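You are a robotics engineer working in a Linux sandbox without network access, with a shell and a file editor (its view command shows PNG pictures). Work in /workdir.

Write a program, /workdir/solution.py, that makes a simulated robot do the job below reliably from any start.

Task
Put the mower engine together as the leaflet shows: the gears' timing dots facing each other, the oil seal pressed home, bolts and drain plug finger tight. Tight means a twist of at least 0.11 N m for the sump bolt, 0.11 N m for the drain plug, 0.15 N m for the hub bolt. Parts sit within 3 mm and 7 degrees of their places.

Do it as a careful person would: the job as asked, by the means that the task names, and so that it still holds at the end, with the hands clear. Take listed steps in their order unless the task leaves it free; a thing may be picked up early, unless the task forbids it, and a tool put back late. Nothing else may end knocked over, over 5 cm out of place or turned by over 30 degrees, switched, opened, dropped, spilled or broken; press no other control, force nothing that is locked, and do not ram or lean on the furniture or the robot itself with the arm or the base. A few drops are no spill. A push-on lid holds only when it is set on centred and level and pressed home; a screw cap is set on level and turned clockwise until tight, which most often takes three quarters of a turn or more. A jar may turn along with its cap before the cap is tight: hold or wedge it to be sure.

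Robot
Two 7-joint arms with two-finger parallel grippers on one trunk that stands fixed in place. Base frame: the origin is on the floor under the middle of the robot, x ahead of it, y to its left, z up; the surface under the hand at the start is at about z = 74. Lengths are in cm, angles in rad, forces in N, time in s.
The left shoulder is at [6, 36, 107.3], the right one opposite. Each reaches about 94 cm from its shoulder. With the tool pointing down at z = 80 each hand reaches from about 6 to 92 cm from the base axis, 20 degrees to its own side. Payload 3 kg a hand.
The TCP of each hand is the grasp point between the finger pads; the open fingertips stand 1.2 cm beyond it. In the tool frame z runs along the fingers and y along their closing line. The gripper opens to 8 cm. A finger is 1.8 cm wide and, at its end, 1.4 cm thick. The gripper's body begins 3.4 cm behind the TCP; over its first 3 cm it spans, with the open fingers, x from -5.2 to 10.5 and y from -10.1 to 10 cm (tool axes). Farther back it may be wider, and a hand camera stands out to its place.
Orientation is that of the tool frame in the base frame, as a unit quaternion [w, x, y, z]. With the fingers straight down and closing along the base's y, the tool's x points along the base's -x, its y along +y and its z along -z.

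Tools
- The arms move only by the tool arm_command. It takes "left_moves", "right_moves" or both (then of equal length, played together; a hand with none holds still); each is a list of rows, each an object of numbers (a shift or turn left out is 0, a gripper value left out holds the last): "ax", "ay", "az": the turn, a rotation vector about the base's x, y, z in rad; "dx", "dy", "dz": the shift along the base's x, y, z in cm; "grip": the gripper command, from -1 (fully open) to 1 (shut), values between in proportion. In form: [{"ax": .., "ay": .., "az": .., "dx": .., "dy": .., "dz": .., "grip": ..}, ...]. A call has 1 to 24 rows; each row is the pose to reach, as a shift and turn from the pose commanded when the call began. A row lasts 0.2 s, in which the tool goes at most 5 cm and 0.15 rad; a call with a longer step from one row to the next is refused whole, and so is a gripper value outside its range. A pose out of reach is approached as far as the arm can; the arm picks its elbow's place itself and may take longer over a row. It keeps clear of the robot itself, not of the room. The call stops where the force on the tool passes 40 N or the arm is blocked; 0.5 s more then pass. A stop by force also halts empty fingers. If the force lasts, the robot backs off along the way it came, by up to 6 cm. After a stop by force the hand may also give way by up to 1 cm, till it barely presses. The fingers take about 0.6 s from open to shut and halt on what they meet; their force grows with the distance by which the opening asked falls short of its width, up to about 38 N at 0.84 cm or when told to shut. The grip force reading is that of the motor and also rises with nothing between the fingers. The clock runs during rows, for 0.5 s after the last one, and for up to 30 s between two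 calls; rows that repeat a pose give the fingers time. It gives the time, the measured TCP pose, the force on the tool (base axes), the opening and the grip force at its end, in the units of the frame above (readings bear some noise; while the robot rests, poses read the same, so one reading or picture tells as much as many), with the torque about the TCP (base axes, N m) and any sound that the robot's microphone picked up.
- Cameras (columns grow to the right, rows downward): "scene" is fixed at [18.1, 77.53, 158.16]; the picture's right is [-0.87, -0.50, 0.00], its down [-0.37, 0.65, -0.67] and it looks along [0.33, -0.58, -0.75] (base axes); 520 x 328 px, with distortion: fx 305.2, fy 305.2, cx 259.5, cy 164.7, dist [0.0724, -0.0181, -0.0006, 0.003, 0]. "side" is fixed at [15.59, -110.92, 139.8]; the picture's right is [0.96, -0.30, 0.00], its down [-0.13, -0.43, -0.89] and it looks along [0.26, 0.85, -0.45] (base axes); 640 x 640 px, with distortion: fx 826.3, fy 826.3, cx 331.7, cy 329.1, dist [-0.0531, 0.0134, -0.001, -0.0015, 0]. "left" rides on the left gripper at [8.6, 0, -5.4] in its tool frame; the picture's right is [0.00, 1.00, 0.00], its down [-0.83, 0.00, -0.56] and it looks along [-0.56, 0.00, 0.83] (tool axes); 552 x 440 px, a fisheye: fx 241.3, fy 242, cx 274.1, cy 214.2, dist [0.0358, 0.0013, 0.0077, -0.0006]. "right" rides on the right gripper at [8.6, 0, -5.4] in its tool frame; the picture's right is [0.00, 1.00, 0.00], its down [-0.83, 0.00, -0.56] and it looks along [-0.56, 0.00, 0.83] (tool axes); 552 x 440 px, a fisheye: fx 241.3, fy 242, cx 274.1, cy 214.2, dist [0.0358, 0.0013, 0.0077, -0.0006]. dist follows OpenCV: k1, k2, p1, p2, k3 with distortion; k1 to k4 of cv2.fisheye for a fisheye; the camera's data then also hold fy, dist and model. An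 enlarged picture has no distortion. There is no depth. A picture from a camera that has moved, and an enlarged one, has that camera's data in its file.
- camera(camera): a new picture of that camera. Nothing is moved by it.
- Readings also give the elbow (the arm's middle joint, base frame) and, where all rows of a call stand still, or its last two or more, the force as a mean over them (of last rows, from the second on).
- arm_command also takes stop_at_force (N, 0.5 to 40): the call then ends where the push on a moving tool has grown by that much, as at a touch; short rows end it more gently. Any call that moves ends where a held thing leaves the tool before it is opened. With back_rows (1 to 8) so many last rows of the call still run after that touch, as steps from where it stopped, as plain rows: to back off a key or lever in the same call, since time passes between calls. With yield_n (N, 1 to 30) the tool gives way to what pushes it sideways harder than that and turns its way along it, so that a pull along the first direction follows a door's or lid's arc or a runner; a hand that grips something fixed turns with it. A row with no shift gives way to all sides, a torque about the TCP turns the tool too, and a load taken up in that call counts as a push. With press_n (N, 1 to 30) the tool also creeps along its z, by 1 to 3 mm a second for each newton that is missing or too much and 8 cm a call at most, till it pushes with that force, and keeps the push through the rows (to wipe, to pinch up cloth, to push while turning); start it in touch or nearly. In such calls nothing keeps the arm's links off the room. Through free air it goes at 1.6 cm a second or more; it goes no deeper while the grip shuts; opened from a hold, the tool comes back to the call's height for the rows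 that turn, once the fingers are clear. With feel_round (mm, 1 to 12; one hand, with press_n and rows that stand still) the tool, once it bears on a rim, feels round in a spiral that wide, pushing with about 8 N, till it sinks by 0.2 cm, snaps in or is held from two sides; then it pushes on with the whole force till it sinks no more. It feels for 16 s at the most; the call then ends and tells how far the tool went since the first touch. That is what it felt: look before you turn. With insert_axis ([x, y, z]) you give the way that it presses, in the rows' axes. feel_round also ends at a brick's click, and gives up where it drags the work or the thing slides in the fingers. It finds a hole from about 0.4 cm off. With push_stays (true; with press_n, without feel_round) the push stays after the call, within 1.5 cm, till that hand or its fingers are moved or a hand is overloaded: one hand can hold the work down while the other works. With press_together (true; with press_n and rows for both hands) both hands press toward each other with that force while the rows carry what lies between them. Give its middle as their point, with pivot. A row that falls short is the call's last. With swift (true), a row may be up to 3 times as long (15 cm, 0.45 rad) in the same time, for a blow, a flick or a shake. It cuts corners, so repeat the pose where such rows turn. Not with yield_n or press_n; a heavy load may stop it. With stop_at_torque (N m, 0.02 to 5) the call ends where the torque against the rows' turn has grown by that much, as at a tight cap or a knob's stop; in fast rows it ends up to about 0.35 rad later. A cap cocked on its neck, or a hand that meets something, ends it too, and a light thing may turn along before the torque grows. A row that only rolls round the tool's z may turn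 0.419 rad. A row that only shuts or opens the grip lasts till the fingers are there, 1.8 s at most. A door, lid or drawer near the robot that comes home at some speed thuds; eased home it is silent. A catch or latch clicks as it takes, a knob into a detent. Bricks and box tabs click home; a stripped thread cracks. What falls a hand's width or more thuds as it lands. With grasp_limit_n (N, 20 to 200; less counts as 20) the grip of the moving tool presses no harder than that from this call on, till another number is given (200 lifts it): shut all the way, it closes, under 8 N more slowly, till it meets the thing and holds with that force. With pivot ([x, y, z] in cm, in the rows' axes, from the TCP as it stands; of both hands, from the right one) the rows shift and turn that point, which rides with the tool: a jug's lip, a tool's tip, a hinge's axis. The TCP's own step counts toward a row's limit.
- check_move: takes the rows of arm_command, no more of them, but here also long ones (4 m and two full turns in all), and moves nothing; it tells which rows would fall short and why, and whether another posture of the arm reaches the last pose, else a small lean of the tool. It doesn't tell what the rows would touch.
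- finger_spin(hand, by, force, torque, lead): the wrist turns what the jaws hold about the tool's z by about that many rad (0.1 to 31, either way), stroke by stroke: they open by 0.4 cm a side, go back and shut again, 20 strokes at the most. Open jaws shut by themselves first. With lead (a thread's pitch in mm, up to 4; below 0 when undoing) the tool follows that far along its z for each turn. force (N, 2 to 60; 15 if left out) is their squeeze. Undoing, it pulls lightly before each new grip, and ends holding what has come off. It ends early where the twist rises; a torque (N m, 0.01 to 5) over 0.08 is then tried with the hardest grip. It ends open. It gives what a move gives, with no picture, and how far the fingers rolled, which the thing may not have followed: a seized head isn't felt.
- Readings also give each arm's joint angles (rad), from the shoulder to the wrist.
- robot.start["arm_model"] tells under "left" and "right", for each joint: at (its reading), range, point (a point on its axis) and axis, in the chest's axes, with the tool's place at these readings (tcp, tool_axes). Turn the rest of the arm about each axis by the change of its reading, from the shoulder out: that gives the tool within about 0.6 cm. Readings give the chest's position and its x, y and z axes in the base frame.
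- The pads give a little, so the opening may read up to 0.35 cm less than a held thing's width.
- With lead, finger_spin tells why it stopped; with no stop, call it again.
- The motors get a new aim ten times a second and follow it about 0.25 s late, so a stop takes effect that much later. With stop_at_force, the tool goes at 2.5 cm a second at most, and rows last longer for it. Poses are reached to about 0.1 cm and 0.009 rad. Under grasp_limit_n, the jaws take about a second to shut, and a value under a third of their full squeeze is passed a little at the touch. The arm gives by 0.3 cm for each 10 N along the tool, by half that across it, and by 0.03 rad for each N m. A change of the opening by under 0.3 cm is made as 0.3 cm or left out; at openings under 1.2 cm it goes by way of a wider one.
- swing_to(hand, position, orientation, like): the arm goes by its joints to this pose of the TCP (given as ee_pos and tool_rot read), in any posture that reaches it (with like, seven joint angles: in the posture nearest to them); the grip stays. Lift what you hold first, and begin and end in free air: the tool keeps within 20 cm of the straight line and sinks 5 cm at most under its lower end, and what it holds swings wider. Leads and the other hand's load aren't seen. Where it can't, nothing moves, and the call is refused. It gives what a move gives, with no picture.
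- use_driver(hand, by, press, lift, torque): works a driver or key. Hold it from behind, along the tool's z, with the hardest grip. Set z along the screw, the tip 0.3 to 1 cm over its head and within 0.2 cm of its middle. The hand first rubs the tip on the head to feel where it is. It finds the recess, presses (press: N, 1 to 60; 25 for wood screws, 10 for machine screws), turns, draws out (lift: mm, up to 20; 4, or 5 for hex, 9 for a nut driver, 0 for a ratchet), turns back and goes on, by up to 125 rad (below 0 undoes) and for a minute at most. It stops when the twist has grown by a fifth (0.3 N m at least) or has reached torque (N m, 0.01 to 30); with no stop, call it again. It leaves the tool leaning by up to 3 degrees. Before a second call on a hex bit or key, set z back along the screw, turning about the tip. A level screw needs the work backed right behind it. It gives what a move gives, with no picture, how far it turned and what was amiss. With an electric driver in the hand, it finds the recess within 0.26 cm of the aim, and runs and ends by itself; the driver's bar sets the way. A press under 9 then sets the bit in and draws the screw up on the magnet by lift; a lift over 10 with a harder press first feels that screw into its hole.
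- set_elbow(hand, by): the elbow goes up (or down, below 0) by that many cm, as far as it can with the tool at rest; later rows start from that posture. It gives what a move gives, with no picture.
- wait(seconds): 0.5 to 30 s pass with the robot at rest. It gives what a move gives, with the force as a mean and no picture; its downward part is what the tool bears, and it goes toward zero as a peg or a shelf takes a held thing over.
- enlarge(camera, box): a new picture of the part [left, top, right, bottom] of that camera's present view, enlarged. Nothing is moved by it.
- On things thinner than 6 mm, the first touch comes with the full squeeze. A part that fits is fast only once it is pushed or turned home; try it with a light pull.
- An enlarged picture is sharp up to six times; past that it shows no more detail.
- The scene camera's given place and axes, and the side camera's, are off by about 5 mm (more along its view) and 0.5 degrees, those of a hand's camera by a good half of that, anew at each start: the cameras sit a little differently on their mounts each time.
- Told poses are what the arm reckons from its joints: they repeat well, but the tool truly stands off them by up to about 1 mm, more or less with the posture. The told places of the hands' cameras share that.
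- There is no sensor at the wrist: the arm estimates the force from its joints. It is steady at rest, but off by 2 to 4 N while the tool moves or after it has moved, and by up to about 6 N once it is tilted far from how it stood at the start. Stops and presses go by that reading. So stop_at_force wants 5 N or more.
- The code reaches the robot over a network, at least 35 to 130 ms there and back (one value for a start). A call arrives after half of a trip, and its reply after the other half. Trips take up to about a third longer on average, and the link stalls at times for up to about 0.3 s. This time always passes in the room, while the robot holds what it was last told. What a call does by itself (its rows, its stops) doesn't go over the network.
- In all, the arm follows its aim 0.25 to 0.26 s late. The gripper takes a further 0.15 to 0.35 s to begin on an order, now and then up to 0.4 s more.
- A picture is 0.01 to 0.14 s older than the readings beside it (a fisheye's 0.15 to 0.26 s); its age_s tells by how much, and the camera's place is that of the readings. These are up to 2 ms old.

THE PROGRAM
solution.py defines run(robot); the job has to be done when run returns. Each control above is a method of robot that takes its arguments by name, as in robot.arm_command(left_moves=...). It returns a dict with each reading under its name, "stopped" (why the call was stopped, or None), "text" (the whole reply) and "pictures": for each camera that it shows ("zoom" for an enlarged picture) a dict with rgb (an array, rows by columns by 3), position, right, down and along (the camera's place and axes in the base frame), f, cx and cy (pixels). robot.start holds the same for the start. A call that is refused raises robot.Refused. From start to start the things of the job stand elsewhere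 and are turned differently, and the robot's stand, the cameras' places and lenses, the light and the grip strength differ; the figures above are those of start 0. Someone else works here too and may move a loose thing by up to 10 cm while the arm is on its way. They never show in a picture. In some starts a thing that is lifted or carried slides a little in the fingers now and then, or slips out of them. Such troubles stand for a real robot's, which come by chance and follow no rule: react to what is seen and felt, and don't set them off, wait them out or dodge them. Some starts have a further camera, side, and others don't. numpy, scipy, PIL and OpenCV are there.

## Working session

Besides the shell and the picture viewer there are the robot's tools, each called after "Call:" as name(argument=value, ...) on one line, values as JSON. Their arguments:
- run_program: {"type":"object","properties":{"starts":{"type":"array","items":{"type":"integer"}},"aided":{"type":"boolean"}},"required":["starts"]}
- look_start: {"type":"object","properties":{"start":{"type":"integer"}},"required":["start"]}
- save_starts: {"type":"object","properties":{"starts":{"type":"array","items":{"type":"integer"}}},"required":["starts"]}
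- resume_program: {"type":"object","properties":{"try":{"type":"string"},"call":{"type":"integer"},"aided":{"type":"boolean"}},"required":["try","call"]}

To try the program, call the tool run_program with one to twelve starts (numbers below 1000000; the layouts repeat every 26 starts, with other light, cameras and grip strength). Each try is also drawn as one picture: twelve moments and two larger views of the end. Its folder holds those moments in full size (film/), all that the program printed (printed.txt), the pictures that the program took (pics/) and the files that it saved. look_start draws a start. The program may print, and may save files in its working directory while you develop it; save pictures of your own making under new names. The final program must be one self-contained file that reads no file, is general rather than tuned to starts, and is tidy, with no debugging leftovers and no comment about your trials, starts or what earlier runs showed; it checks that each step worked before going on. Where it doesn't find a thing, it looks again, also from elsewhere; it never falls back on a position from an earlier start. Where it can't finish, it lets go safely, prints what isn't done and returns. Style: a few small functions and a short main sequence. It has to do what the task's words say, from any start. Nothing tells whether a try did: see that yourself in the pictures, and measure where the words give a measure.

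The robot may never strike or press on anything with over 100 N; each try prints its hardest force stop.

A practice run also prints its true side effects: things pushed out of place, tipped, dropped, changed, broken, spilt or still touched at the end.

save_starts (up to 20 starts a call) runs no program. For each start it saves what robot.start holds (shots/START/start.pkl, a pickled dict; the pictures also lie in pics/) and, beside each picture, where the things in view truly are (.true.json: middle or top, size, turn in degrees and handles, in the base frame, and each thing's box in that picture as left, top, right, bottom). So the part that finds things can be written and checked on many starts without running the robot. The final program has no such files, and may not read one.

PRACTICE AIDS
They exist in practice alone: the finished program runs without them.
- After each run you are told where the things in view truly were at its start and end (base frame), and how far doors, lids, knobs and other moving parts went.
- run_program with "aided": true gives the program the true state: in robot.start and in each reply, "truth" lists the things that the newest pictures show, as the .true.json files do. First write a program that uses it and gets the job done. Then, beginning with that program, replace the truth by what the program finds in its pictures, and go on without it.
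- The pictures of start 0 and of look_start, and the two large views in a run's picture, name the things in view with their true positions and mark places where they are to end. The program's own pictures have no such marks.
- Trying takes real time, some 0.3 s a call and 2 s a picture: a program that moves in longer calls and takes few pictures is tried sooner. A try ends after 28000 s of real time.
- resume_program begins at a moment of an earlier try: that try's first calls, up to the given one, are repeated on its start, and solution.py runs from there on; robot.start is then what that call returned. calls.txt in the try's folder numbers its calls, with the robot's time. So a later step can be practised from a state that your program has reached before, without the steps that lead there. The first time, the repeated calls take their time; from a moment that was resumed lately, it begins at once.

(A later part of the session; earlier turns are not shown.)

```bash
cd /workdir; cat src/i_steps.py src/z_main.py
```

```text
# ---------------------------------------------------------------------------------------- steps

Thread = collections.namedtuple('Thread', 'home pitch tight')
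THREADS = {'sump bolt': Thread(6.99, .125, .11), 'drain plug': Thread(10.385, .15, .11), 'hub bolt': Thread(16.5, .15, .15)}
ATTEMPTS = 7


def approach(scene, thing, plan):
    """Bring the open hand just above its grasp, looking on the way; returns whether the plan still holds."""
    hand, before, views, scene.trail = plan.hand, Thing(thing.kind, thing.frame), [], thing.middle
    fly(scene, hand, thing.frame @ plan.grasp, plan.fetch_joints)
    hand.grip(8)
    if not scene.just_seen:
        check_bench(scene, hand.look(ring(thing.place, 18)))
    for height, span in ((11, 1.2), (3.5, .3)):
        tool = thing.frame @ plan.grasp
        lower(scene, hand, raised(tool, max(height, headroom(scene, hand, tool, .4))))
        views.append(hand.look(thing.corners(span + .4)))
        if shows(scene, thing, views[-1]) is None:
            continue
        if locate(scene, thing, views, span) < .4 or (shows(scene, thing, views[-1]) or 0) < .3:
            raise Trouble(f'the {thing.kind} is not where it was')
        if thing.kind in DOTS:
            read_dot(scene, thing, views)
        crowd = hand_crowding(scene.blocks(thing), (thing.frame @ plan.grasp)[None], plan.opening)[0]
        if norm(rotation_between(before.frame, thing.frame)) > .3 or norm(thing.middle - before.middle) > 1.5:
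            return False
        if crowd == np.inf and norm(thing.corners(0) - before.corners(0), axis=1).max() > .15:
            return False
    return True


def reach_down(scene, thing, plan):
    scene.just_seen = False
    plan.hand.grip(plan.opening)
    if plan.hand.creep(thing.frame @ plan.grasp, stride=.5) > .25:
        raise Trouble(f'the fingers did not get down to the {thing.kind}')


def pick(scene, thing, plan):
    """Grip a thing from just above."""
    hand = plan.hand
    reach_down(scene, thing, plan)
    hand.grip(0, grasp_limit_n=20 if thing.kind in SOFT else 200)
    if hand.opening < .15 or plan.width and not plan.width - .45 < hand.opening < plan.width + .35:
        hand.grip(plan.opening)
        raise Trouble(f'the fingers missed the {thing.kind}')
    scene.things.remove(thing)
    hand.load, hand.grasp, hand.origin = thing, inv(thing.frame) @ hand.tool, (thing.frame, hand.reading('joint angles'))


def let_go(scene, hand, frame, opening):
    """Open the fingers and lift them clear of the thing, which should come to rest at frame."""
    hand.load.frame, scene.trail = frame, frame[:3, 3]
    scene.things.append(hand.load)
    hand.load = None
    hand.grip(opening)
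    hand.move(raised(hand.tool, 2.5), stride=.5)


def set_down(scene, hand, frame, joints):
    ferry(scene, hand, raised(frame, 2), joints)
    with contextlib.suppress(Trouble):
        lower(scene, hand, raised(frame @ hand.grasp, 2))
        if tilt_of(frame) < .1:
            regard(scene, hand)
    with contextlib.suppress(Trouble):
        hand.creep(raised(frame @ hand.grasp, .08), stride=.3)
    let_go(scene, hand, frame, hand.opening + 1.5)


def shift(scene, thing, plan):
    """Take a thing up, set it down elsewhere and see how it has come to rest."""
    turning = abs(tilt_of(plan.seat) - tilt_of(thing.frame)) > .2
    pick(scene, thing, plan)
    set_down(scene, plan.hand, plan.seat, plan.seat_joints)
    plan.hand.move(raised(plan.hand.tool, 7), grip=8)
    views = [plan.hand.look(thing.corners(3))]
    locate(scene, thing, views, 2, math.pi if thing.lying else .3)
    if (locate(scene, thing, views, .4) < .5 or turning) and not examine(scene, thing):
        raise Trouble(f'the {thing.kind} is not where it was put')


def nudge(scene, thing, plan):
    """Push a thing along with a fingertip, or drag it under one, and see where it has got to."""
    hand, way = plan.hand, (plan.seat - thing.frame)[:3, 3]
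    reach_down(scene, thing, plan)
    if way[2] < -.1:
        hand.press(4, 4)
        hand.press(4, 10, way * (1, 1, 0))
    else:
        hand.creep(shifted(hand.tool, way), stride=.4)
    hand.move(shifted(hand.tool, -.3 * unit(way) + .3 * Z))
    thing.frame = shifted(thing.frame, 2.5 * unit(way * (1, 1, 0)))
    if not examine(scene, thing):
        raise Trouble(f'the {thing.kind} is not where it was pushed')


def ways_out(scene, things):
    """Plans that make one of the things easier to get at, the most direct first; some are None."""
    def hinders(other, thing):
        scene.things.remove(other)
        freed = scene.holds(thing)
        scene.things.append(other)
        return freed and not scene.holds(thing)

    for thing in things:
        for tilt in [None] if thing.upright or thing.lying else [*righting_tilts(thing), None]:
            yield thing, scene.plan_shift(thing, tilt), shift
    pairs = sorted(((other, thing) for thing in things for other in scene.loose() if other is not thing),
                   key=lambda pair: norm(pair[0].middle - pair[1].middle) - pair[0].model.radius)
    for other, thing in pairs[:4]:
        if norm(other.middle - thing.middle) - other.model.radius < 11 and hinders(other, thing):
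            yield other, scene.plan_shift(other), shift
    for thing in things:
        yield thing, scene.plan_nudge(thing), nudge


def make_way(scene, things):
    for thing, plan, action in ways_out(scene, things):
        if plan:
            return approach(scene, thing, plan) and action(scene, thing, plan)
    raise Trouble(f'no hand gets at the {things[0].kind}')


def fetch(scene, kind):
    """Take the handiest part of a kind; returns the plan for it."""
    for _ in range(10):
        things, seats = scene.loose(kind), scene.seats(kind)
        if not things:
            raise Trouble(f'the {kind} is not in sight')
        options = [(plan, thing) for thing in things for seat in seats if (plan := scene.plan(thing, seat))]
        if options:
            plan, thing = min(options, key=lambda option: option[0].cost)
            if approach(scene, thing, plan):
                pick(scene, thing, plan)
                return plan
        else:
            make_way(scene, things)
    raise Trouble(f'the {kind} does not keep still')


def insert(scene, plan):
    """Carry the held thing over its seat, line it up and lower it in."""
    hand, thing, fit = plan.hand, plan.hand.load, FITS[plan.hand.load.kind]
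    depth = max(0, scene.level + fit.mouth - plan.seat[2, 3])
    ferry(scene, hand, raised(plan.seat, depth + .8), plan.seat_joints)
    goal = plan.seat @ hand.grasp
    for nudge in .12 * np.array([0 * X, 0 * X, X, -X, Y, -Y]):
        lower(scene, hand, raised(goal, depth + .8))
        regard(scene, hand)
        mouth = (*plan.seat[:2, 3], scene.level + min(fit.mouth, 11))
        seat = turned(plan.seat, rotation_between(plan.seat, thing.frame)[2] * (fit.spins in (6, 24)) * Z, plan.seat[:3, 3])
        goal = shifted(seat, sight_case(scene, hand, mouth)[0] + nudge) @ hand.grasp
        hand.move(raised(goal, depth + .4), 16, .5)
        left = hand.creep(goal, 10, .25)
        if thing.kind == 'dowel' and left > .15:
            hand.press(25)
            hand.press(2, 5)
            left = hand.tool[2, 3] - goal[2, 3]
        if left < max(.15, min(.5, depth - .5)) and norm((hand.tool - goal)[:2, 3]) < .25:
            return
    raise Trouble(f'the {thing.kind} does not go in')


def gauge(scene, hand, thing, most=1.5):
    """Look how a thing sits on the engine, up to most above its frame; returns its frame and the share that fits."""
    offset, views = sight_case(scene, hand, thing.middle + thing.model.height / 4 * Z)
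    views = [view.reddened() if thing.kind in SOFT else view for view in views[int(thing.model.radius < 3):]]
    screens, expected, lean = scene.screens(thing), shifted(thing.frame, offset), .03 * (thing.model.radius > 5)
    frames = [turned(frame, vector, expected[:3, 3]) for frame in thing.rolls(expected)
              for vector in np.unique(lean * grid(range(-3, 4), range(-3, 4), [0]), axis=0)]
    shifts = grid(*[(-.08, 0, .08)] * 2, np.arange(-.8 if thing.kind in THREADED else -.2, most, .1))
    frame = likeliest(thing.model, views, frames, shifts, .1, screens, .01)
    frame, share = refine(thing.model, views, frame, (.05, .05, .2, lean, lean, .1 * (not thing.round)), .15, screens)
    return raised(pose(thing.place, frame[:3, :3]), frame[2, 3] - expected[2, 3]), share


def excess(scene, hand, thing, most=1.5, allowed=math.inf):
    """How far above its frame any part of a thing sits, which is noted; bad news is checked from another side."""
    def above(frame):
        return carry(frame - thing.frame, thing.model.skin(.8))[:, 2].max()

    frame, share = gauge(scene, hand, thing, most)
    if share < .35 or above(frame) > allowed:
        frame, share = max((frame, share - .1), gauge(scene, peek(scene, thing), thing, most), key=lambda fit: fit[1])
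    if share < .35:
        raise Trouble(f'the {thing.kind} is not seen in its place')
    height, thing.frame = above(frame), frame
    return height


def push(scene, thing, opening):
    """Press on a thing from above with the fingertips; a seal harder and harder, till it snaps in."""
    hand, tool, joints = scene.plan_upright(thing.place + (thing.model.height + 1.2) * Z, opening + .3)
    fly(scene, hand, tool, joints)
    lower(scene, hand, raised(tool, 3.5), opening + 2)
    tool, snaps = shifted(tool, sight_case(scene, hand, thing.place)[0]), hand.snaps
    hand.grip(opening)
    hand.creep(raised(tool, -1.6), 10, .25)
    hand.press(15)
    for extra in (0, .25, .5)[:1 + 2 * (thing.kind == 'seal')]:
        if hand.snaps == snaps:
            hand.press(30)
            hand.send(np.outer([.25, .5, .75, 1, 1, 1], [0, 0, -extra, 0, 0, 0]))
    hand.press(2, 5)
    hand.move(raised(hand.tool, 5), stride=.7)
    hand.grip(6)
    return hand, hand.snaps > snaps


def inspect(scene, hand, thing, most):
    """See that a thing sits in the seat that its frame gives, and the right way round."""
    kind, seat = thing.kind, thing.frame
    allowed = .6 if kind == 'seal' or kind in THREADED else .25
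    above = excess(scene, hand, thing, most, .8 if kind == 'dowel' else allowed)
    if kind == 'dowel' and above > .05:
        above += excess(scene, push(scene, thing, 0)[0], thing, allowed=allowed - above)
    if above > allowed:
        raise Trouble(f'the {kind} sits {above:.1f} cm too high')
    if kind in DOTS:
        over_dot = carry(seat, 3 * np.array(DOTS[kind].place))
        seen = (read_dot(scene, thing, [hand.look(thing.corners(.5))])
                or read_dot(scene, thing, [vantage(scene, scene.hands, over_dot, thing.corners(1), (0, 15), 27)]))
        if not seen or abs(rotation_between(seat, thing.frame)[2]) > .09:
            raise Trouble(f'the dot on the {kind} does not face the other gear')
    thing.frame, thing.seated = thing.frame if kind in THREADED else seat, True


def install(scene, kind):
    """Put one part of a kind in its place, unless it is there already."""
    for thing, seat in itertools.product(scene.loose(kind), scene.seats(kind)):
        if thing.upright and norm((thing.place - seat[:3, 3]) * (2, 2, 1)) < .8:
            found, thing.frame = thing.frame, seat
            with contextlib.suppress(Trouble):
                return inspect(scene, peek(scene, thing), thing, 1.5)
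            thing.frame = found
    plan = fetch(scene, kind)
    thing, seat = plan.hand.load, min(scene.seats(kind), key=lambda seat: norm((seat - plan.seat)[:3, 3]))
    insert(scene, plan)
    let_go(scene, plan.hand, seat, FITS[kind].width + FITS[kind].play)
    inspect(scene, plan.hand, thing, plan.seat[2, 3] - seat[2, 3] + 1.5)


def press_seal(scene, seal):
    if not push(scene, seal, 2.65)[1]:
        raise Trouble('the seal does not snap in')


def reseat_dowel(scene, dowel):
    """Push a dowel down again if it has come up through the cover."""
    frame, share = gauge(scene, peek(scene, dowel), dowel)
    if share < .35 or frame[2, 3] - dowel.place[2] > .12:
        push(scene, dowel, 0)


def tighten(scene, bolt):
    """Run a bolt in by its head, stroke by stroke, till it is down and has withstood a firm twist more than once."""
    fit, thread = FITS[bolt.kind], THREADS[bolt.kind]
    home, opening = scene.level + thread.home, fit.width + 1
    hand, tool, joints, sweep = scene.plan_turning(bolt.place + fit.tips * Z, opening + .1)
    fly(scene, hand, tool, joints)
    lower(scene, hand, raised(tool, 2.5), opening + .2)
    tool = shifted(tool, sight_case(scene, hand, bolt.place + 3 * Z)[0])
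    hand.creep(tool, stride=.5)
    grasp, sink, firm = inv(pose(bolt.place)) @ tool, thread.pitch * sweep / (2 * math.pi), 0
    for stroke in range(1, int((bolt.place[2] - home + .5) * 1.6 / sink)):
        guard = {'stop_at_torque': .2} if bolt.place[2] < home + .2 else {}
        angle = hand.stroke(pose(bolt.place) @ grasp, opening, sweep, **guard)
        held = angle < sweep - .05 and any(hand.twist(opening, back) > thread.tight + .04 for back in (min(angle, .3), 0, 0))
        firm += held
        bolt.frame = raised(bolt.frame, max(home - bolt.place[2], -sink * angle / sweep))
        if held and firm > 1 or stroke % 8 == 0:
            hand.grip(opening + .2)
            hand.move(raised(hand.tool, 2), stride=.7)
            frame, share = gauge(scene, hand, bolt, .8)
            bolt.frame = raised(frame, max(0, home - frame[2, 3])) if share > .35 else bolt.frame
            if held and firm > 1 and bolt.place[2] < home + .1 * min(firm, 4):
                return
            hand.creep(raised(hand.tool, (pose(bolt.place) @ grasp)[2, 3] - hand.tool[2, 3]), stride=.5)
    raise Trouble(f'the {bolt.kind} does not get tight')


def withdraw(scene):
    """Put back whatever is held, and lift the hands clear."""
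    for hand in scene.hands:
        if hand.load and hand.origin and hand.opening > .15:
            with contextlib.suppress(Trouble):
                set_down(scene, hand, *hand.origin)
        if hand.load and hand.origin and hand.opening > .15:
            hand.creep(raised(hand.tool, scene.level + 1.5 - hand.tool[2, 3]))
        if hand.load:
            let_go(scene, hand, hand.tool @ inv(hand.grasp), hand.opening + 1)
        elif hand.reading('grasp_force') > 8:
            hand.grip(hand.opening + 1.2)
        rise(scene, hand)


def persist(step, scene, *arguments):
    """Do a step; after trouble, look over the bench afresh and try again."""
    for scene.setbacks in range(ATTEMPTS):
        try:
            if scene.setbacks:
                withdraw(scene)
            if scene.setbacks and scene.bare is not None:
                take_stock(scene)
            return step(scene, *arguments)
        except Trouble as trouble:
            print(f'Trouble: {trouble}.')
            reason = trouble
    raise reason


# ----------------------------------------------------------------------------------------- main

def set_up(scene):
    """Find the engine, correct the cameras by it and find the parts."""
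    scene.place_engine(find_case(scene))
    bench, views = calibrate(scene)
    scene.place_engine(bench)
    take_stock(scene, views)


def assemble(scene, kind):
    scene.task = kind
    while scene.seats(kind):
        persist(install, scene, kind)
    for seat in FITS[kind].seats if kind in THREADED or kind == 'seal' else ():
        thing = min((thing for thing in scene.things if thing.kind == kind),
                    key=lambda thing: norm(thing.place - carry(scene.bench, seat)))
        persist(tighten if kind in THREADED else press_seal, scene, thing)
    for dowel in [thing for thing in scene.things if thing.kind == 'dowel' and kind == 'sump bolt']:
        with contextlib.suppress(Trouble):
            reseat_dowel(scene, dowel)


def run(robot):
    readings = dict(robot.start)
    scene, to_do = Scene([Hand(robot, name, readings) for name in ('left', 'right')]), list(FITS)
    try:
        persist(set_up, scene)
        while to_do:
            assemble(scene, to_do[0])
            to_do.pop(0)
        print('Done: the engine is together.')
    except Trouble as trouble:
        print(f'Not done: {", ".join(to_do)} ({trouble}).')
    with contextlib.suppress(Trouble):
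        withdraw(scene)
```

```bash
cd /workdir; cat src/e_planning.py
```

```text
# ------------------------------------------------------------------------------------- planning

BENCH_LEVEL, CRUISE = 74, 34
Fit = collections.namedtuple('Fit', 'seats mouth tips width drop spins play', defaults=(24, .8))
FITS = {  # where a part sits and first meets the engine; how it is gripped, and how far it may slide down by itself
    'crank gear': Fit([(0, 0, 7)], 18.15, 1.28, 3.1, 1.3, 1),
    'camshaft': Fit([(*CAM, 2.4)], 4.1, 6.2, 1.44, .3, 1),
    'strainer': Fit([(*STRAINER, 5.8)], 7.22, 1.9, 2, .3),
    'governor gear': Fit([(*GOVERNOR, 7)], 10, 1.3, 1.6, .6, 16),
    'washer': Fit([(0, 0, 9.2)], 18.15, .05, 3.8, 1),
    'spool': Fit([(*GOVERNOR, 9.05)], 10, .45, 1.3, .4),
    'dowel': Fit([(*at, 6.8) for at in DOWEL_HOLES], 8, 1.45, 1, .2),
    'gasket': Fit([(0, 0, 8)], 9.2, -.7, .87, .95, 1),
    'cover': Fit([(0, 0, 8.12)], 16.6, 3.5, 4.36, .3, 1),
    'sump bolt': Fit([(*at, 7.72) for at in BOLT_HOLES], 11.1, 4.58, 1.25, 2.5, 24, 1.2),
    'drain plug': Fit([(*DRAIN, 11.2)], 11.6, 1.62, 1.7, .2, 6),
    'seal': Fit([(0, 0, 13)], 18.15, .36, .55, 5),
    'pulley': Fit([(0, 0, 13.9)], 18.15, .6, 4.8, 1),
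    'hub': Fit([(0, 0, 15.7)], 18.15, 1.9, 5.2, .3),
    'hub bolt': Fit([(0, 0, 17.6)], 18.9, 2.76, 1.6, .6),
}
THREADED, SOFT, FIXTURES = ('sump bolt', 'drain plug', 'hub bolt'), ('gasket', 'seal'), ('case', 'racks')
TILTS = (0, 15, -15, 30, -30, 40, -40, 50, -50, 58)
COVER_WEIGHT = (-1.6, 2.4, 0)
Grasps = collections.namedtuple('Grasps', 'tools cost width opening ends', defaults=[None])
Plan = collections.namedtuple('Plan', 'cost hand grasp width opening fetch_joints seat seat_joints', defaults=[None])


class Thing:
    """A part, a fixture or an unknown obstacle, and where it is."""

    def __init__(self, kind, frame, model=None):
        self.kind, self.frame, self.model = kind, frame, model or MODELS[kind]
        self.seated = False

    @property
    def place(self):
        return self.frame[:3, 3]

    @property
    def middle(self):
        return carry(self.frame, self.model.height / 2 * Z)

    @property
    def foot(self):
        """The point under the middle that is as low as the thing reaches."""
        return np.r_[self.middle[:2], self.place[2] - self.model.tipped(tilt_of(self.frame))[2, 3]]

    @property
    def upright(self):
        return tilt_of(self.frame) < .1

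    @property
    def lying(self):
        """Whether it is a bolt on its side."""
        return self.kind in THREADED and .6 < tilt_of(self.frame) < 2.4

    @property
    def round(self):
        return FITS[self.kind].spins == 24 and self.kind not in THREADED

    def rolls(self, frame):
        """The frame with each turn that a hexagon head may have."""
        return frame @ spins(60)[range(-5, 5) if self.kind in THREADED else [0]]

    def blocks(self):
        """Upright prisms from the floor up that cover the thing."""
        lean = math.sin(tilt_of(self.frame))
        for prism in self.model.prisms:
            ends = carry(self.frame, [(x, y, z) for x, y, _ in prism.circles for z in (prism.low, prism.high)])
            radii = np.repeat(prism.circles[:, 2], 2) + .14 * (isinstance(prism, Gear) or self.kind == 'racks')
            circles = np.c_[ends[:, :2], radii][::1 if lean > .1 else 2]
            yield Prism(circles, 0, (ends[:, 2] + lean * radii).max(), None if lean > .1 else prism.wall)

    def corners(self, margin):
        """Points round the thing, to aim a picture at."""
        middles = carry(self.frame, [(x, y, z) for prism in self.model.prisms for x, y, _ in prism.circles
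                                     for z in (prism.low, prism.high)])
        radii = np.array([r for prism in self.model.prisms for r in prism.circles[:, 2] for _ in range(2)])
        ways = np.r_[np.eye(3), -np.eye(3)] @ self.frame[:3, :3].T
        reach = radii[:, None] * [1, 1, 0, 1, 1, 0] + margin
        return (middles[:, None] + reach[..., None] * ways).reshape(-1, 3)


@functools.cache
def hand_skin(opening):
    """Points on the hand, each with the room that it needs."""
    pads = Model(fingers(opening)).skin(.35)
    return np.r_[np.c_[pads, np.where(pads[:, 2] > -1, .03, .12)], np.c_[BODY_SKIN, np.full(len(BODY_SKIN), .3)]]


def sides(blocks, points, reach):
    """For each block near the points: the block, which points, and their level distance from it."""
    order = points[:, 2].argsort()
    x, y, z = points[order].T.copy()
    for block in blocks:
        near = np.flatnonzero(abs(x[:z.searchsorted(block.high + reach)] - block.middle[0]) < block.radius + reach)
        near = order[near[abs(y[near] - block.middle[1]) < block.radius + reach]]
        if len(near):
            yield block, near, block.gap(points[near])


def crowding(blocks, points, room, steep=np.inf):
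    """A cost for each set of points: it grows as they near the blocks, and steeply where one lacks its room."""
    count, size = points.shape[:2]
    points, cost = points.reshape(-1, 3), np.zeros(count)
    for block, near, side in sides(blocks, points, 2 + room.max()):
        gaps = np.full(count, 9.)
        np.minimum.at(gaps, near // size, corner_distance(side, points[near, 2] - block.high) - room[near % size])
        cost += np.where(gaps < 0, 1 + steep * (abs(gaps) + .1), np.exp(-abs(gaps) / .4))
    return cost


def hand_crowding(blocks, tools, opening, costs=0.):
    """Adds the crowding of the open hand to the costs of poses; a few of its points weed out most poses first."""
    skin, crowd = hand_skin(opening), np.where(np.isfinite(costs), np.zeros(len(tools)), np.inf)
    for points in (skin[::23], skin):
        free = np.isfinite(crowd)
        crowd[free] = crowding(blocks, spread(tools[free], points), points[:, 3]) if free.any() else 0
    return costs + crowd


def lift_needed(blocks, points, room):
    """How far each set of points has to rise for every point to have its room above the blocks."""
    count, size = points.shape[:2]
    points, lift = points.reshape(-1, 3), np.zeros(count)
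    for block, near, side in sides(blocks, points, room.max()):
        need = room[near % size]
        np.maximum.at(lift, near // size, (side < need) * (block.high + need - points[near, 2]))
    return lift


def snagged(thing, tools, opening):
    """Which poses the open hand can't come straight down to without touching a thing."""
    points, hit = spread(inv(thing.frame) @ tools, hand_skin(opening)), np.zeros(len(tools), bool)
    for lift in (0, .5, 1, 1.7, 2.6, 4):
        above = points + lift * thing.frame[2, :3]
        near = np.nonzero(abs(above).max(-1) < max(thing.model.radius, thing.model.height))
        hit[near[0][thing.model.distance(above[near]) < 0]] = True
    return hit


def spread(tools, points):
    return points[:, :3] @ tools[:, :3, :3].mT + tools[:, None, :3, 3]


def raised(frames, lifts):
    frames = frames.copy()
    frames[..., 2, 3] += lifts
    return frames


def spins(count):
    return np.array([flat(0, 0, 0, k * 2 * math.pi / count) for k in range(count)])


def upright_grasp(tips, tilt):
    """The tool over the z axis, leaning about its closing line, with its lowest corner at a height."""
    low, aside = 1.2 * math.cos(tilt) + .9 * abs(math.sin(tilt)), 1.2 * abs(math.sin(tilt)) - .9 * math.cos(tilt)
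    return pose((math.copysign(max(aside, 0), tilt), 0, tips + low), turn(tilt * Y)) @ DOWN


def band_grips(model):
    """Frames on the band of a soft ring, away from any ears, with their y axis across it."""
    rim, out = next(model.prisms[0].outlines(min(.8, 4 / model.radius)))
    middles = rim - out * model.prisms[0].wall / 2
    free = np.all([np.ones(len(rim)), *(ear.beside(middles) > .9 for ear in model.prisms[1:])], 0)
    return np.array([flat(*at, heading(way) + side * math.pi / 2)
                     for at, way in zip(middles[free], out[free]) for side in (-1, 1)])


@functools.cache
def top_grasps(kind):
    """Grasps of a part from its upper end."""
    fit, soft, own, families = FITS[kind], kind in SOFT, list(Thing(kind, np.eye(4)).blocks()), []
    sides = band_grips(MODELS[kind]) if soft else spins(12)[1::2] if kind in THREADED else spins(24)
    for short, tilt in itertools.product((0, .35)[:1 + (fit.tips < 0)], np.radians(TILTS[3 * soft:])):
        tools = sides @ upright_grasp(fit.tips + short, tilt)
        sag = .6 * abs(tools[:, :3, 1] @ np.cross(COVER_WEIGHT, Z)) * (kind == 'cover')
        costs = 2 * abs(tilt) + 4 * short + sag + hand_crowding(own, tools, fit.width + .9)
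        families.append(Grasps(tools, costs, fit.width, fit.width + .9))
    return families


def lying_grasps(thing, floor):
    """Grasps of a bolt, by its shank or its head, that leave its tip free."""
    shank, flange = thing.model.prisms[1:3]
    local = inv(flat(*thing.place[:2], floor + .08, heading(thing.frame[:3, 2]))) @ thing.frame
    crest, face = carry(local, (0, 0, flange.low))[0] - flange.radius * local[2, 2], carry(local, (0, 0, flange.high))
    for lean in np.radians([50, 40, 30, 15, 0]):
        grasps = upright_grasp(0, lean) @ spins(2)
        corner = carry(grasps[0], (-.9, 0, 1.2))[0]
        if shank.high > 4:
            x = crest - .2 - corner - (2 * flange.radius - .2) * math.tan(lean)
            yield Grasps(inv(local) @ flat(x, 0) @ grasps, 2 * abs(lean - .4), 2 * shank.radius, 2 * shank.radius + .9)
        if lean:
            x, z = face[0] + .1 + 1.8 * math.cos(lean) - corner, max(0, face[2] - 1.8 * math.sin(lean))
            width = FITS[thing.kind].width
            yield Grasps(inv(local) @ flat(x, 0, z) @ grasps, 1.5 + 2 * abs(lean - .6), width, width + .9)


def pinched(tools, points, margin):
    """Which of the points lie between the pads, grown by a margin, and their span along the closing line."""
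    x, y, z = np.moveaxis(spread(inv(tools), points), -1, 0)
    between = (abs(x) < .9 + margin) & (z < 1.2 + margin)
    return between, np.where(between, y, 9).min(1), np.where(between, y, -9).max(1)


def rough_grasps(thing, floor, chance, square, count=1200):
    """Random grasps across and along a thing, however it rests; only square ones are sure to hold it as it is."""
    along, skew, lean, roll, offset, lift = chance.uniform(-1, 1, (6, count, 1))
    side, length, tilted = np.arange(count)[:, None] % 6, thing.model.height, math.sin(tilt_of(thing.frame)) > .1
    yaw, free, thin = math.pi * (side + skew), tilted and not square, tilted and thing.middle[2] < floor + 1.2
    endwise, lean = (side < 2) & free, 1.15 * np.cbrt(lean) if square else .95 * lean
    skew, roll = free * np.where(endwise, .15, .8) * skew ** 3, free * np.where(endwise, .15, .45) * roll ** 3
    yaw = heading(thing.frame[:3, 2]) + skew + math.pi * (side + endwise / 2) if tilted else yaw
    tools = np.tile(np.eye(4), (count, 1, 1))
    tools[:, :3, :3] = axes = turn(yaw * Z) @ turn(roll * X) @ turn(lean * Y) @ DOWN[:3, :3]
    tools[:, :3, 3] = carry(thing.frame, (.5 + .55 * along) * length * Z)
    tools[:, :3, 3] += .9 * offset * axes[..., 0] - (.6 + .4 * square * lift) * axes[..., 2]
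    lowest = floor + .08 + abs(axes[:, 2]) @ (.9, 2.4, 1.2)
    tools[:, 2, 3] = lowest + .5 * lift[:, 0] ** 4 if thin else np.maximum(lowest, tools[:, 2, 3])
    skin = carry(thing.frame, thing.model.skin(max(.25, thing.model.radius / 10)))
    (_, low, high), (_, firm_low, firm_high) = pinched(tools, skin, .12), pinched(tools, skin, -.12)
    tools[:, :3, 3] += axes[..., 1] * ((low + high) / 2)[:, None]
    held = length * pinched(tools, carry(thing.frame, np.linspace(0, length, 50)[:, None] * Z), -.05)[0].mean(1)
    costs = (3 * abs(np.sin(2 * skew)) + abs(lean) + 3 * abs(roll) + abs(along) + endwise)[:, 0] + 1.5 / (held + .05)
    firm = (held > min(.25, length / 4)) & (firm_high - firm_low > high - low - .1 - .5 * abs(skew[:, 0]))
    firm &= (skin @ axes[..., 2].T).min(0) - (tools[:, :3, 3] * axes[..., 2]).sum(1) > -3.1
    openings = np.ceil((high - low + .45 + .3 * square) / .25) * .25
    for opening in np.unique(openings[firm & (openings < 8)]):
        some = firm & (openings == opening)
        yield Grasps(inv(thing.frame) @ tools[some], costs[some], None, opening)


def put_down(thing, grasps, tilt):
    """The grasps, with the thing's frames over the origin of a floor: as it is, or at a tilt with the hand on top."""
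    frames = np.array([shifted(thing.frame, -thing.foot) if tilt is None else
                       thing.model.tipped(tilt) @ flat(0, 0, 0, -heading(tool[:3, 2])) for tool in grasps.tools])
    skin = hand_skin(grasps.opening)
    lifts = np.maximum(0, (skin[:, 3] + .03 - spread(frames @ grasps.tools, skin)[..., 2]).max(1))
    return grasps._replace(cost=grasps.cost + np.where(lifts < .4, 3 * lifts, np.inf), ends=raised(frames, lifts))


def righting_tilts(thing):
    """Tilts to let a tumbled thing go at, so that it comes to rest nearer to upright; the best first."""
    model, now = thing.model, tilt_of(thing.frame)
    ends = {tilt: max(model.settled(tilt - .2), model.settled(tilt + .2)) for tilt in (*model.rests, *LEANS[::25])}
    tilts = [tilt for tilt, end in ends.items() if end < now - .1 and abs(tilt - end) < .9 and now - tilt < 1.8]
    return sorted(tilts, key=lambda tilt: (ends[tilt], abs(tilt - ends[tilt])))[:7]


def rough_pushes(thing, floor, finger, over, draws):
    """Poses with one fingertip beside a thing or just over its crest, by seven numbers each; they end pushed along."""
    (opening, side), (yaw, lean, roll, course, gap, lift, along) = finger, draws.T[..., None]
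    tools, ways = np.tile(np.eye(4), (len(draws), 1, 1)), turn(math.pi * course * Z)[..., 0]
    tools[:, :3, :3] = turn(math.pi * yaw * Z) @ turn(.7 * roll * X) @ turn(1.15 * lean * Y) @ DOWN[:3, :3]
    pad = spread(tools, Model(fingers(opening)[3 * side:][:1]).skin(.35))
    lowest = pad[..., 2].min(1, keepdims=True)
    tips = np.c_[np.average(pad[..., :2], 1, (pad[..., 2:] < lowest[:, None] + .5 - .4 * over) * np.ones(2)), lowest]
    skin = thing.model.skin(max(.5, thing.model.radius / 8))
    skin = carry(thing.frame, skin[skin[:, 2].argsort()])
    spots = skin[((norm(skin[:, None, :2] - skin[:, :2], axis=-1) < .6) * (skin[:, 2] - skin[:, 2:])).max(1) < (.08 if over else 99)]
    spots, gap = spots[((along[:, 0] + 1) / 2 * len(spots)).astype(int)], .15 + .15 * gap if over else 1.5 + gap
    spots[:, 2] = spots[:, 2] + .3 if over else floor + .12 + lift[:, 0] ** 4 * np.maximum(0, spots[:, 2] - floor - .4)
    tools[:, :3, 3] = spots - tips - gap * ways
    askew = abs(np.cross(ways, spots - skin.mean(0))[:, 2]) / max(thing.model.radius, thing.model.height / 2)
    ends, tools = pose() + np.zeros((len(draws), 1, 1)), inv(thing.frame) @ tools
    ends[:, :3, 3] = (2.5 + gap) * ways - .5 * over * Z
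    grazing = np.maximum(0, .15 - thing.model.distance(spread(tools, hand_skin(opening)[:-len(BODY_SKIN):7])).min(1))
    costs = 5 * askew + abs(lean[:, 0]) + abs(roll[:, 0]) + 20 * grazing + 2.5 * over
    return Grasps(tools, costs, None, opening, ends @ thing.frame)


def bred(cost_of, chance, size, count=300):
    """Rows of size numbers between -1 and 1, bred from random ones for low cost."""
    draws = chance.uniform(-1, 1, (2 * count, size))
    for step in np.geomspace(.25, .04, 8):
        best = draws[cost_of(draws).argsort()[:count // 6]]
        draws = (np.r_[best, best.repeat(5, 0) + chance.normal(0, step, (5 * len(best), size))] + 1) % 2 - 1
    return draws


class Scene:
    """What is known of the bench, and the hands that work on it."""

    def __init__(self, hands):
        self.hands, self.things, self.level = hands, [], BENCH_LEVEL
        self.bench = self.case = self.bare = self.task = self.trail = None
        self.just_seen, self.setbacks, self.chance = False, 0, np.random.default_rng(0)

    def place_engine(self, bench):
        self.bench, self.level, self.case, self.trail = bench, bench[2, 3], Thing('case', bench, CASE), bench[:3, 3]
        self.things = [self.case, Thing('racks', bench, RACKS)]

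    def loose(self, *kinds):
        return [thing for thing in self.things if thing.kind in (kinds or FITS) and not thing.seated]

    def seats(self, kind):
        """The seats for a kind of part that are still empty."""
        seats = [self.bench @ flat(*at) for at in FITS[kind].seats]
        return [seat for seat in seats if not any(
            thing.kind == kind and thing.seated and norm((thing.frame - seat)[:2, 3]) < 1 for thing in self.things)]

    def whim(self, size=None):
        """Random costs that grow with the setbacks, so that a failed way isn't just tried again."""
        return self.setbacks * self.chance.random(size)

    def blocks(self, but=None):
        top = box(-200, 200, -200, 200, 0, self.level)
        return [top, *(block for thing in self.things if thing is not but for block in thing.blocks())]

    def screens(self, but=None):
        return [(thing.model, thing.frame) for thing in self.things if thing is not but]

    def floor(self, feet):
        """The height of the fixed thing that a loose one stands on, given its foot."""
        fixed = [block for thing in self.things if thing.seated or thing.kind in FIXTURES for block in thing.blocks()]
        return np.max([np.where((block.gap(feet) < .3) & (block.high < feet[..., 2] + .75), block.high, self.level)
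                       for block in fixed], 0)

    def perch(self, hand, tools):
        """The poses at cruising height above these; far ones are drawn in a little."""
        tools, out = raised(tools, self.level + CRUISE - tools[..., 2, 3]), tools[..., :2, 3] - hand.arm.shoulder[:2]
        tools[..., :2, 3] -= unit(out) * np.clip(norm(out, axis=-1, keepdims=True) - 74, 0, 5)
        return tools

    def reach(self, hand, tools, costs, blocks):
        """Adds the arm's strain to the costs of tool poses; gives the postures at cruising height too."""
        costs, joints, open_ones = costs.copy(), np.zeros((len(tools), 7)), np.flatnonzero(np.isfinite(costs))
        if len(open_ones):
            tools = tools[open_ones]
            low, strain = hand.arm.postures(tools)
            halfway, between = hand.arm.solve(raised(tools, self.level + 14 - tools[:, 2, 3]), low, 12)
            joints[open_ones], above = hand.arm.solve(self.perch(hand, tools), halfway, 20)
            crowd = crowding([hand.arm.other_shoulder, *blocks], hand.arm.balls(low), FOREARM[:, 2])
            costs[open_ones] += strain + (between + above) / 2 + crowd
        return costs, joints

    def releases(self, tools, fit, width, blocks):
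        """The lowest tool poses above these that leave room for the fingers, shut and open; and their costs."""
        skin = np.r_[hand_skin(round(width - .1, 2)), hand_skin(fit.width + fit.play)]
        lifts = lift_needed(blocks, spread(tools, skin), skin[:, 3] + .1)
        tools = raised(tools, lifts)
        cost = hand_crowding(blocks, tools, fit.width + fit.play, np.where(lifts > fit.drop, np.inf, .3 * lifts))
        return tools, cost + 3 * np.maximum(0, -tools[:, 2, 0] - .3)

    def fetches(self, thing, families):
        """For each hand and each family of grasps: what they cost, and the postures above them."""
        blocks = self.blocks(thing)
        screens = [block for block in blocks if 0 < block.distance(thing.middle) < 9 and block.high > thing.middle[2] + 2]
        for grasps in families:
            tools = thing.frame @ grasps.tools
            crowd = hand_crowding(blocks, tools, grasps.opening, grasps.cost)
            eyes = spread(raised(tools, 3.5), np.array([CAMERA_PLACE]))[:, 0]
            crowd += 2 * np.any([block.hides(eyes, thing.middle) for block in screens], 0)
            some = np.argsort(crowd)[:min(200, np.isfinite(crowd).sum())]
            crowd[np.setdiff1d(range(len(crowd)), some[~snagged(thing, tools[some], grasps.opening)][:80])] = np.inf
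            for hand in self.hands:
                yield hand, grasps, *self.reach(hand, tools, crowd + self.whim() + self.whim(len(tools)), blocks)

    def plan(self, thing, seat):
        """The best way for one hand to bring a thing to a seat, or None."""
        fit, blocks, best = FITS[thing.kind], self.blocks(thing), Plan(np.inf, *[None] * 7)
        families = lying_grasps(thing, self.floor(thing.foot)) if thing.lying else top_grasps(thing.kind)
        for hand, grasps, fetch, joints in self.fetches(thing, families):
            if fetch.min() < best.cost:
                count = len(fetch) if fit.spins == 1 else 2 if thing.lying else 1
                some = np.repeat([k for k in fetch.argsort()[:count] if fetch[k] < best.cost], fit.spins)
                tools = seat @ np.tile(spins(fit.spins), (len(some) // fit.spins, 1, 1)) @ grasps.tools[some]
                tools, cost = self.releases(tools, fit, grasps.width, blocks)
                cost, end_joints = self.reach(hand, tools, cost + fetch[some], blocks)
                k = cost.argmin()
                if cost[k] < best.cost:
                    grasp = grasps.tools[some[k]]
                    best = Plan(cost[k], hand, grasp, *grasps[2:4], joints[some[k]], tools[k] @ inv(grasp), end_joints[k])
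        return best if best.hand else None

    def plan_upright(self, tips, opening, sweep=0):
        """The best hand, pose and posture with the fingertips at a point and room to turn clockwise by sweep."""
        tools, blocks = pose(tips + 1.2 * Z) @ spins(36) @ DOWN, self.blocks()
        crowd, options = hand_crowding(blocks, tools, opening), []
        windows = (np.arange(36)[:, None] - np.arange(-1, math.ceil(sweep / rad(10)) + 1)) % 36
        for hand in self.hands:
            costs, joints = self.reach(hand, tools, crowd, blocks)
            jumps = abs(np.diff(joints[windows], axis=1)).max((1, 2)) > .6
            costs = np.where(jumps, np.inf, costs[windows].max(1) + costs[windows].mean(1))
            k = costs.argmin()
            options.append((costs[k] + .3 * (abs(hand.tool[1, 3]) > 55), hand, tools[k], joints[k]))
        cost, *way = min(options, key=lambda option: option[0])
        if cost == np.inf:
            raise Trouble('no hand gets there')
        return way

    def plan_turning(self, tips, opening):
        """As plan_upright, with the widest stroke that there is room for."""
        for sweep in np.radians([120, 100, 80, 60, 40]):
            with contextlib.suppress(Trouble):
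                return *self.plan_upright(tips, opening, sweep - rad(10)), sweep
        raise Trouble('no hand has room to turn')

    def room(self, thing, spots):
        """How far the spots are from all other things; low ones count as farther off."""
        return np.min([block.beside(spots) + 4 * (block.high < self.level + 4) for block in self.blocks(thing)[1:]], 0)

    def clearings(self, thing):
        """Spots of bare bench top, the roomiest and handiest first."""
        spots, chosen = self.bare, []
        worth = 2 * np.minimum(self.room(thing, spots), thing.model.radius + 11) - .08 * norm(spots - thing.place, axis=1)
        worth -= .15 * abs(spots[:, 0] - 52) + .1 * abs(spots[:, 1])
        for spot in spots[np.argsort(-worth)]:
            if len(chosen) < 5 and all(norm(spot - other) > 9 for other in chosen):
                chosen.append(spot)
        return chosen

    def draw(self, thing, deal, rounds):
        """Plans for the best few of the grasps that deal gives at random; hard places get more rounds."""
        plans = []
        for patience in range(rounds):
            plans += [Plan(costs[k], hand, grasps.tools[k], *grasps[2:4], joints[k], grasps.ends[k])
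                      for hand, grasps, costs, joints in self.fetches(thing, deal())
                      for k in [costs.argmin()] if costs[k] < np.inf]
            if any(plan.cost < 3.5 + patience / 4 + self.setbacks for plan in plans):
                break
        return sorted(plans, key=lambda plan: plan.cost)[:3]

    def holds(self, thing, tilt=None):
        """Ways to take hold of a thing and to put it down again: as it is, or at a tilt."""
        def deal():
            families = top_grasps(thing.kind) if big else rough_grasps(thing, floor, self.chance, tilt is not None)
            return (put_down(thing, grasps, tilt) for grasps in families)

        big, floor = thing.model.radius > 5, self.floor(thing.foot)
        return self.draw(thing, deal, 1 if big else 20 if tilt is None else 6)

    def plan_shift(self, thing, tilt=None):
        """A way to set a thing down on bare bench top, at a tilt or so that it can go to its seat from there."""
        start, blocks = thing.frame, self.blocks(thing)
        for plan, spot in itertools.product(self.holds(thing, tilt), self.clearings(thing)):
            frames = pose(spot) @ spins(12) @ plan.seat
            tools = frames @ plan.grasp
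            costs, ends = self.reach(plan.hand, tools, hand_crowding(blocks, tools, plan.opening + .5), blocks)
            for k in np.argsort(costs + abs(ends - plan.fetch_joints).max(1) / 4)[:min(3, np.isfinite(costs).sum())]:
                thing.frame = frames[k]
                tumbled = tilt is not None or not (thing.upright or thing.lying)
                onward, thing.frame = tumbled or self.plan(thing, self.seats(thing.kind)[0]), start
                if onward:
                    return plan._replace(seat=frames[k], seat_joints=ends[k])
        return None

    def worth(self, thing, spots):
        """How good the spots are for a thing: roomy, within easy reach and near to the bare bench top."""
        far = np.min([norm((spots - hand.arm.shoulder)[:, :2], axis=1) for hand in self.hands], 0)
        off = norm(spots[:, None, :2] - self.bare[::3, :2], axis=-1).min(1)
        return np.minimum(self.room(thing, spots), 10) - np.maximum(0, far - 72) - np.maximum(0, off - 5)

    def plan_nudge(self, thing):
        """A way to move a thing a little towards a better spot with one fingertip, beside it or on it; or None."""
        def pushes(way, draws):
            grasps = rough_pushes(thing, floor, *way, draws)
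            moves, skin = grasps.ends - thing.frame, hand_skin(grasps.opening)[::23]
            costs = grasps.cost + course_costs[((draws[:, 3] + 1) * 18).astype(int)]
            for share in (0, 1):
                costs += crowding(blocks, spread((thing.frame + share * moves) @ grasps.tools, skin), skin[:, 3] + .2, 10) / 3
            return grasps._replace(cost=costs + 8 * np.maximum(0, -(thing.frame @ grasps.tools)[:, 0, 2] - .1))

        def deal():
            for way in itertools.product(((0, 0), (7.5, 0), (7.5, 1)), (False, True)):
                grasps = pushes(way, bred(lambda draws: pushes(way, draws).cost, self.chance, 7))
                costs = np.where(grasps.cost < np.percentile(grasps.cost, 40), grasps.cost, np.inf)
                for frames in (grasps.ends, (grasps.ends + thing.frame) / 2):
                    costs = hand_crowding(blocks, frames @ grasps.tools, grasps.opening, costs)
                yield grasps._replace(cost=costs)

        blocks, floor, ways = self.blocks(thing), self.floor(thing.foot), -3 * spins(72)[1::2, :3, 0]
        core = carry(thing.frame, thing.model.skin(.5))
        core += .25 * unit(thing.middle - core)
        course_costs = 3 - self.worth(thing, thing.middle + ways) + self.worth(thing, thing.middle[None])
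        for share in (.33, .66, 1):
            course_costs += 3 * np.minimum(lift_needed(blocks, core + share * ways[:, None], np.zeros(len(core))), 1)
        return next(iter(self.draw(thing, deal, 3)), None)
```

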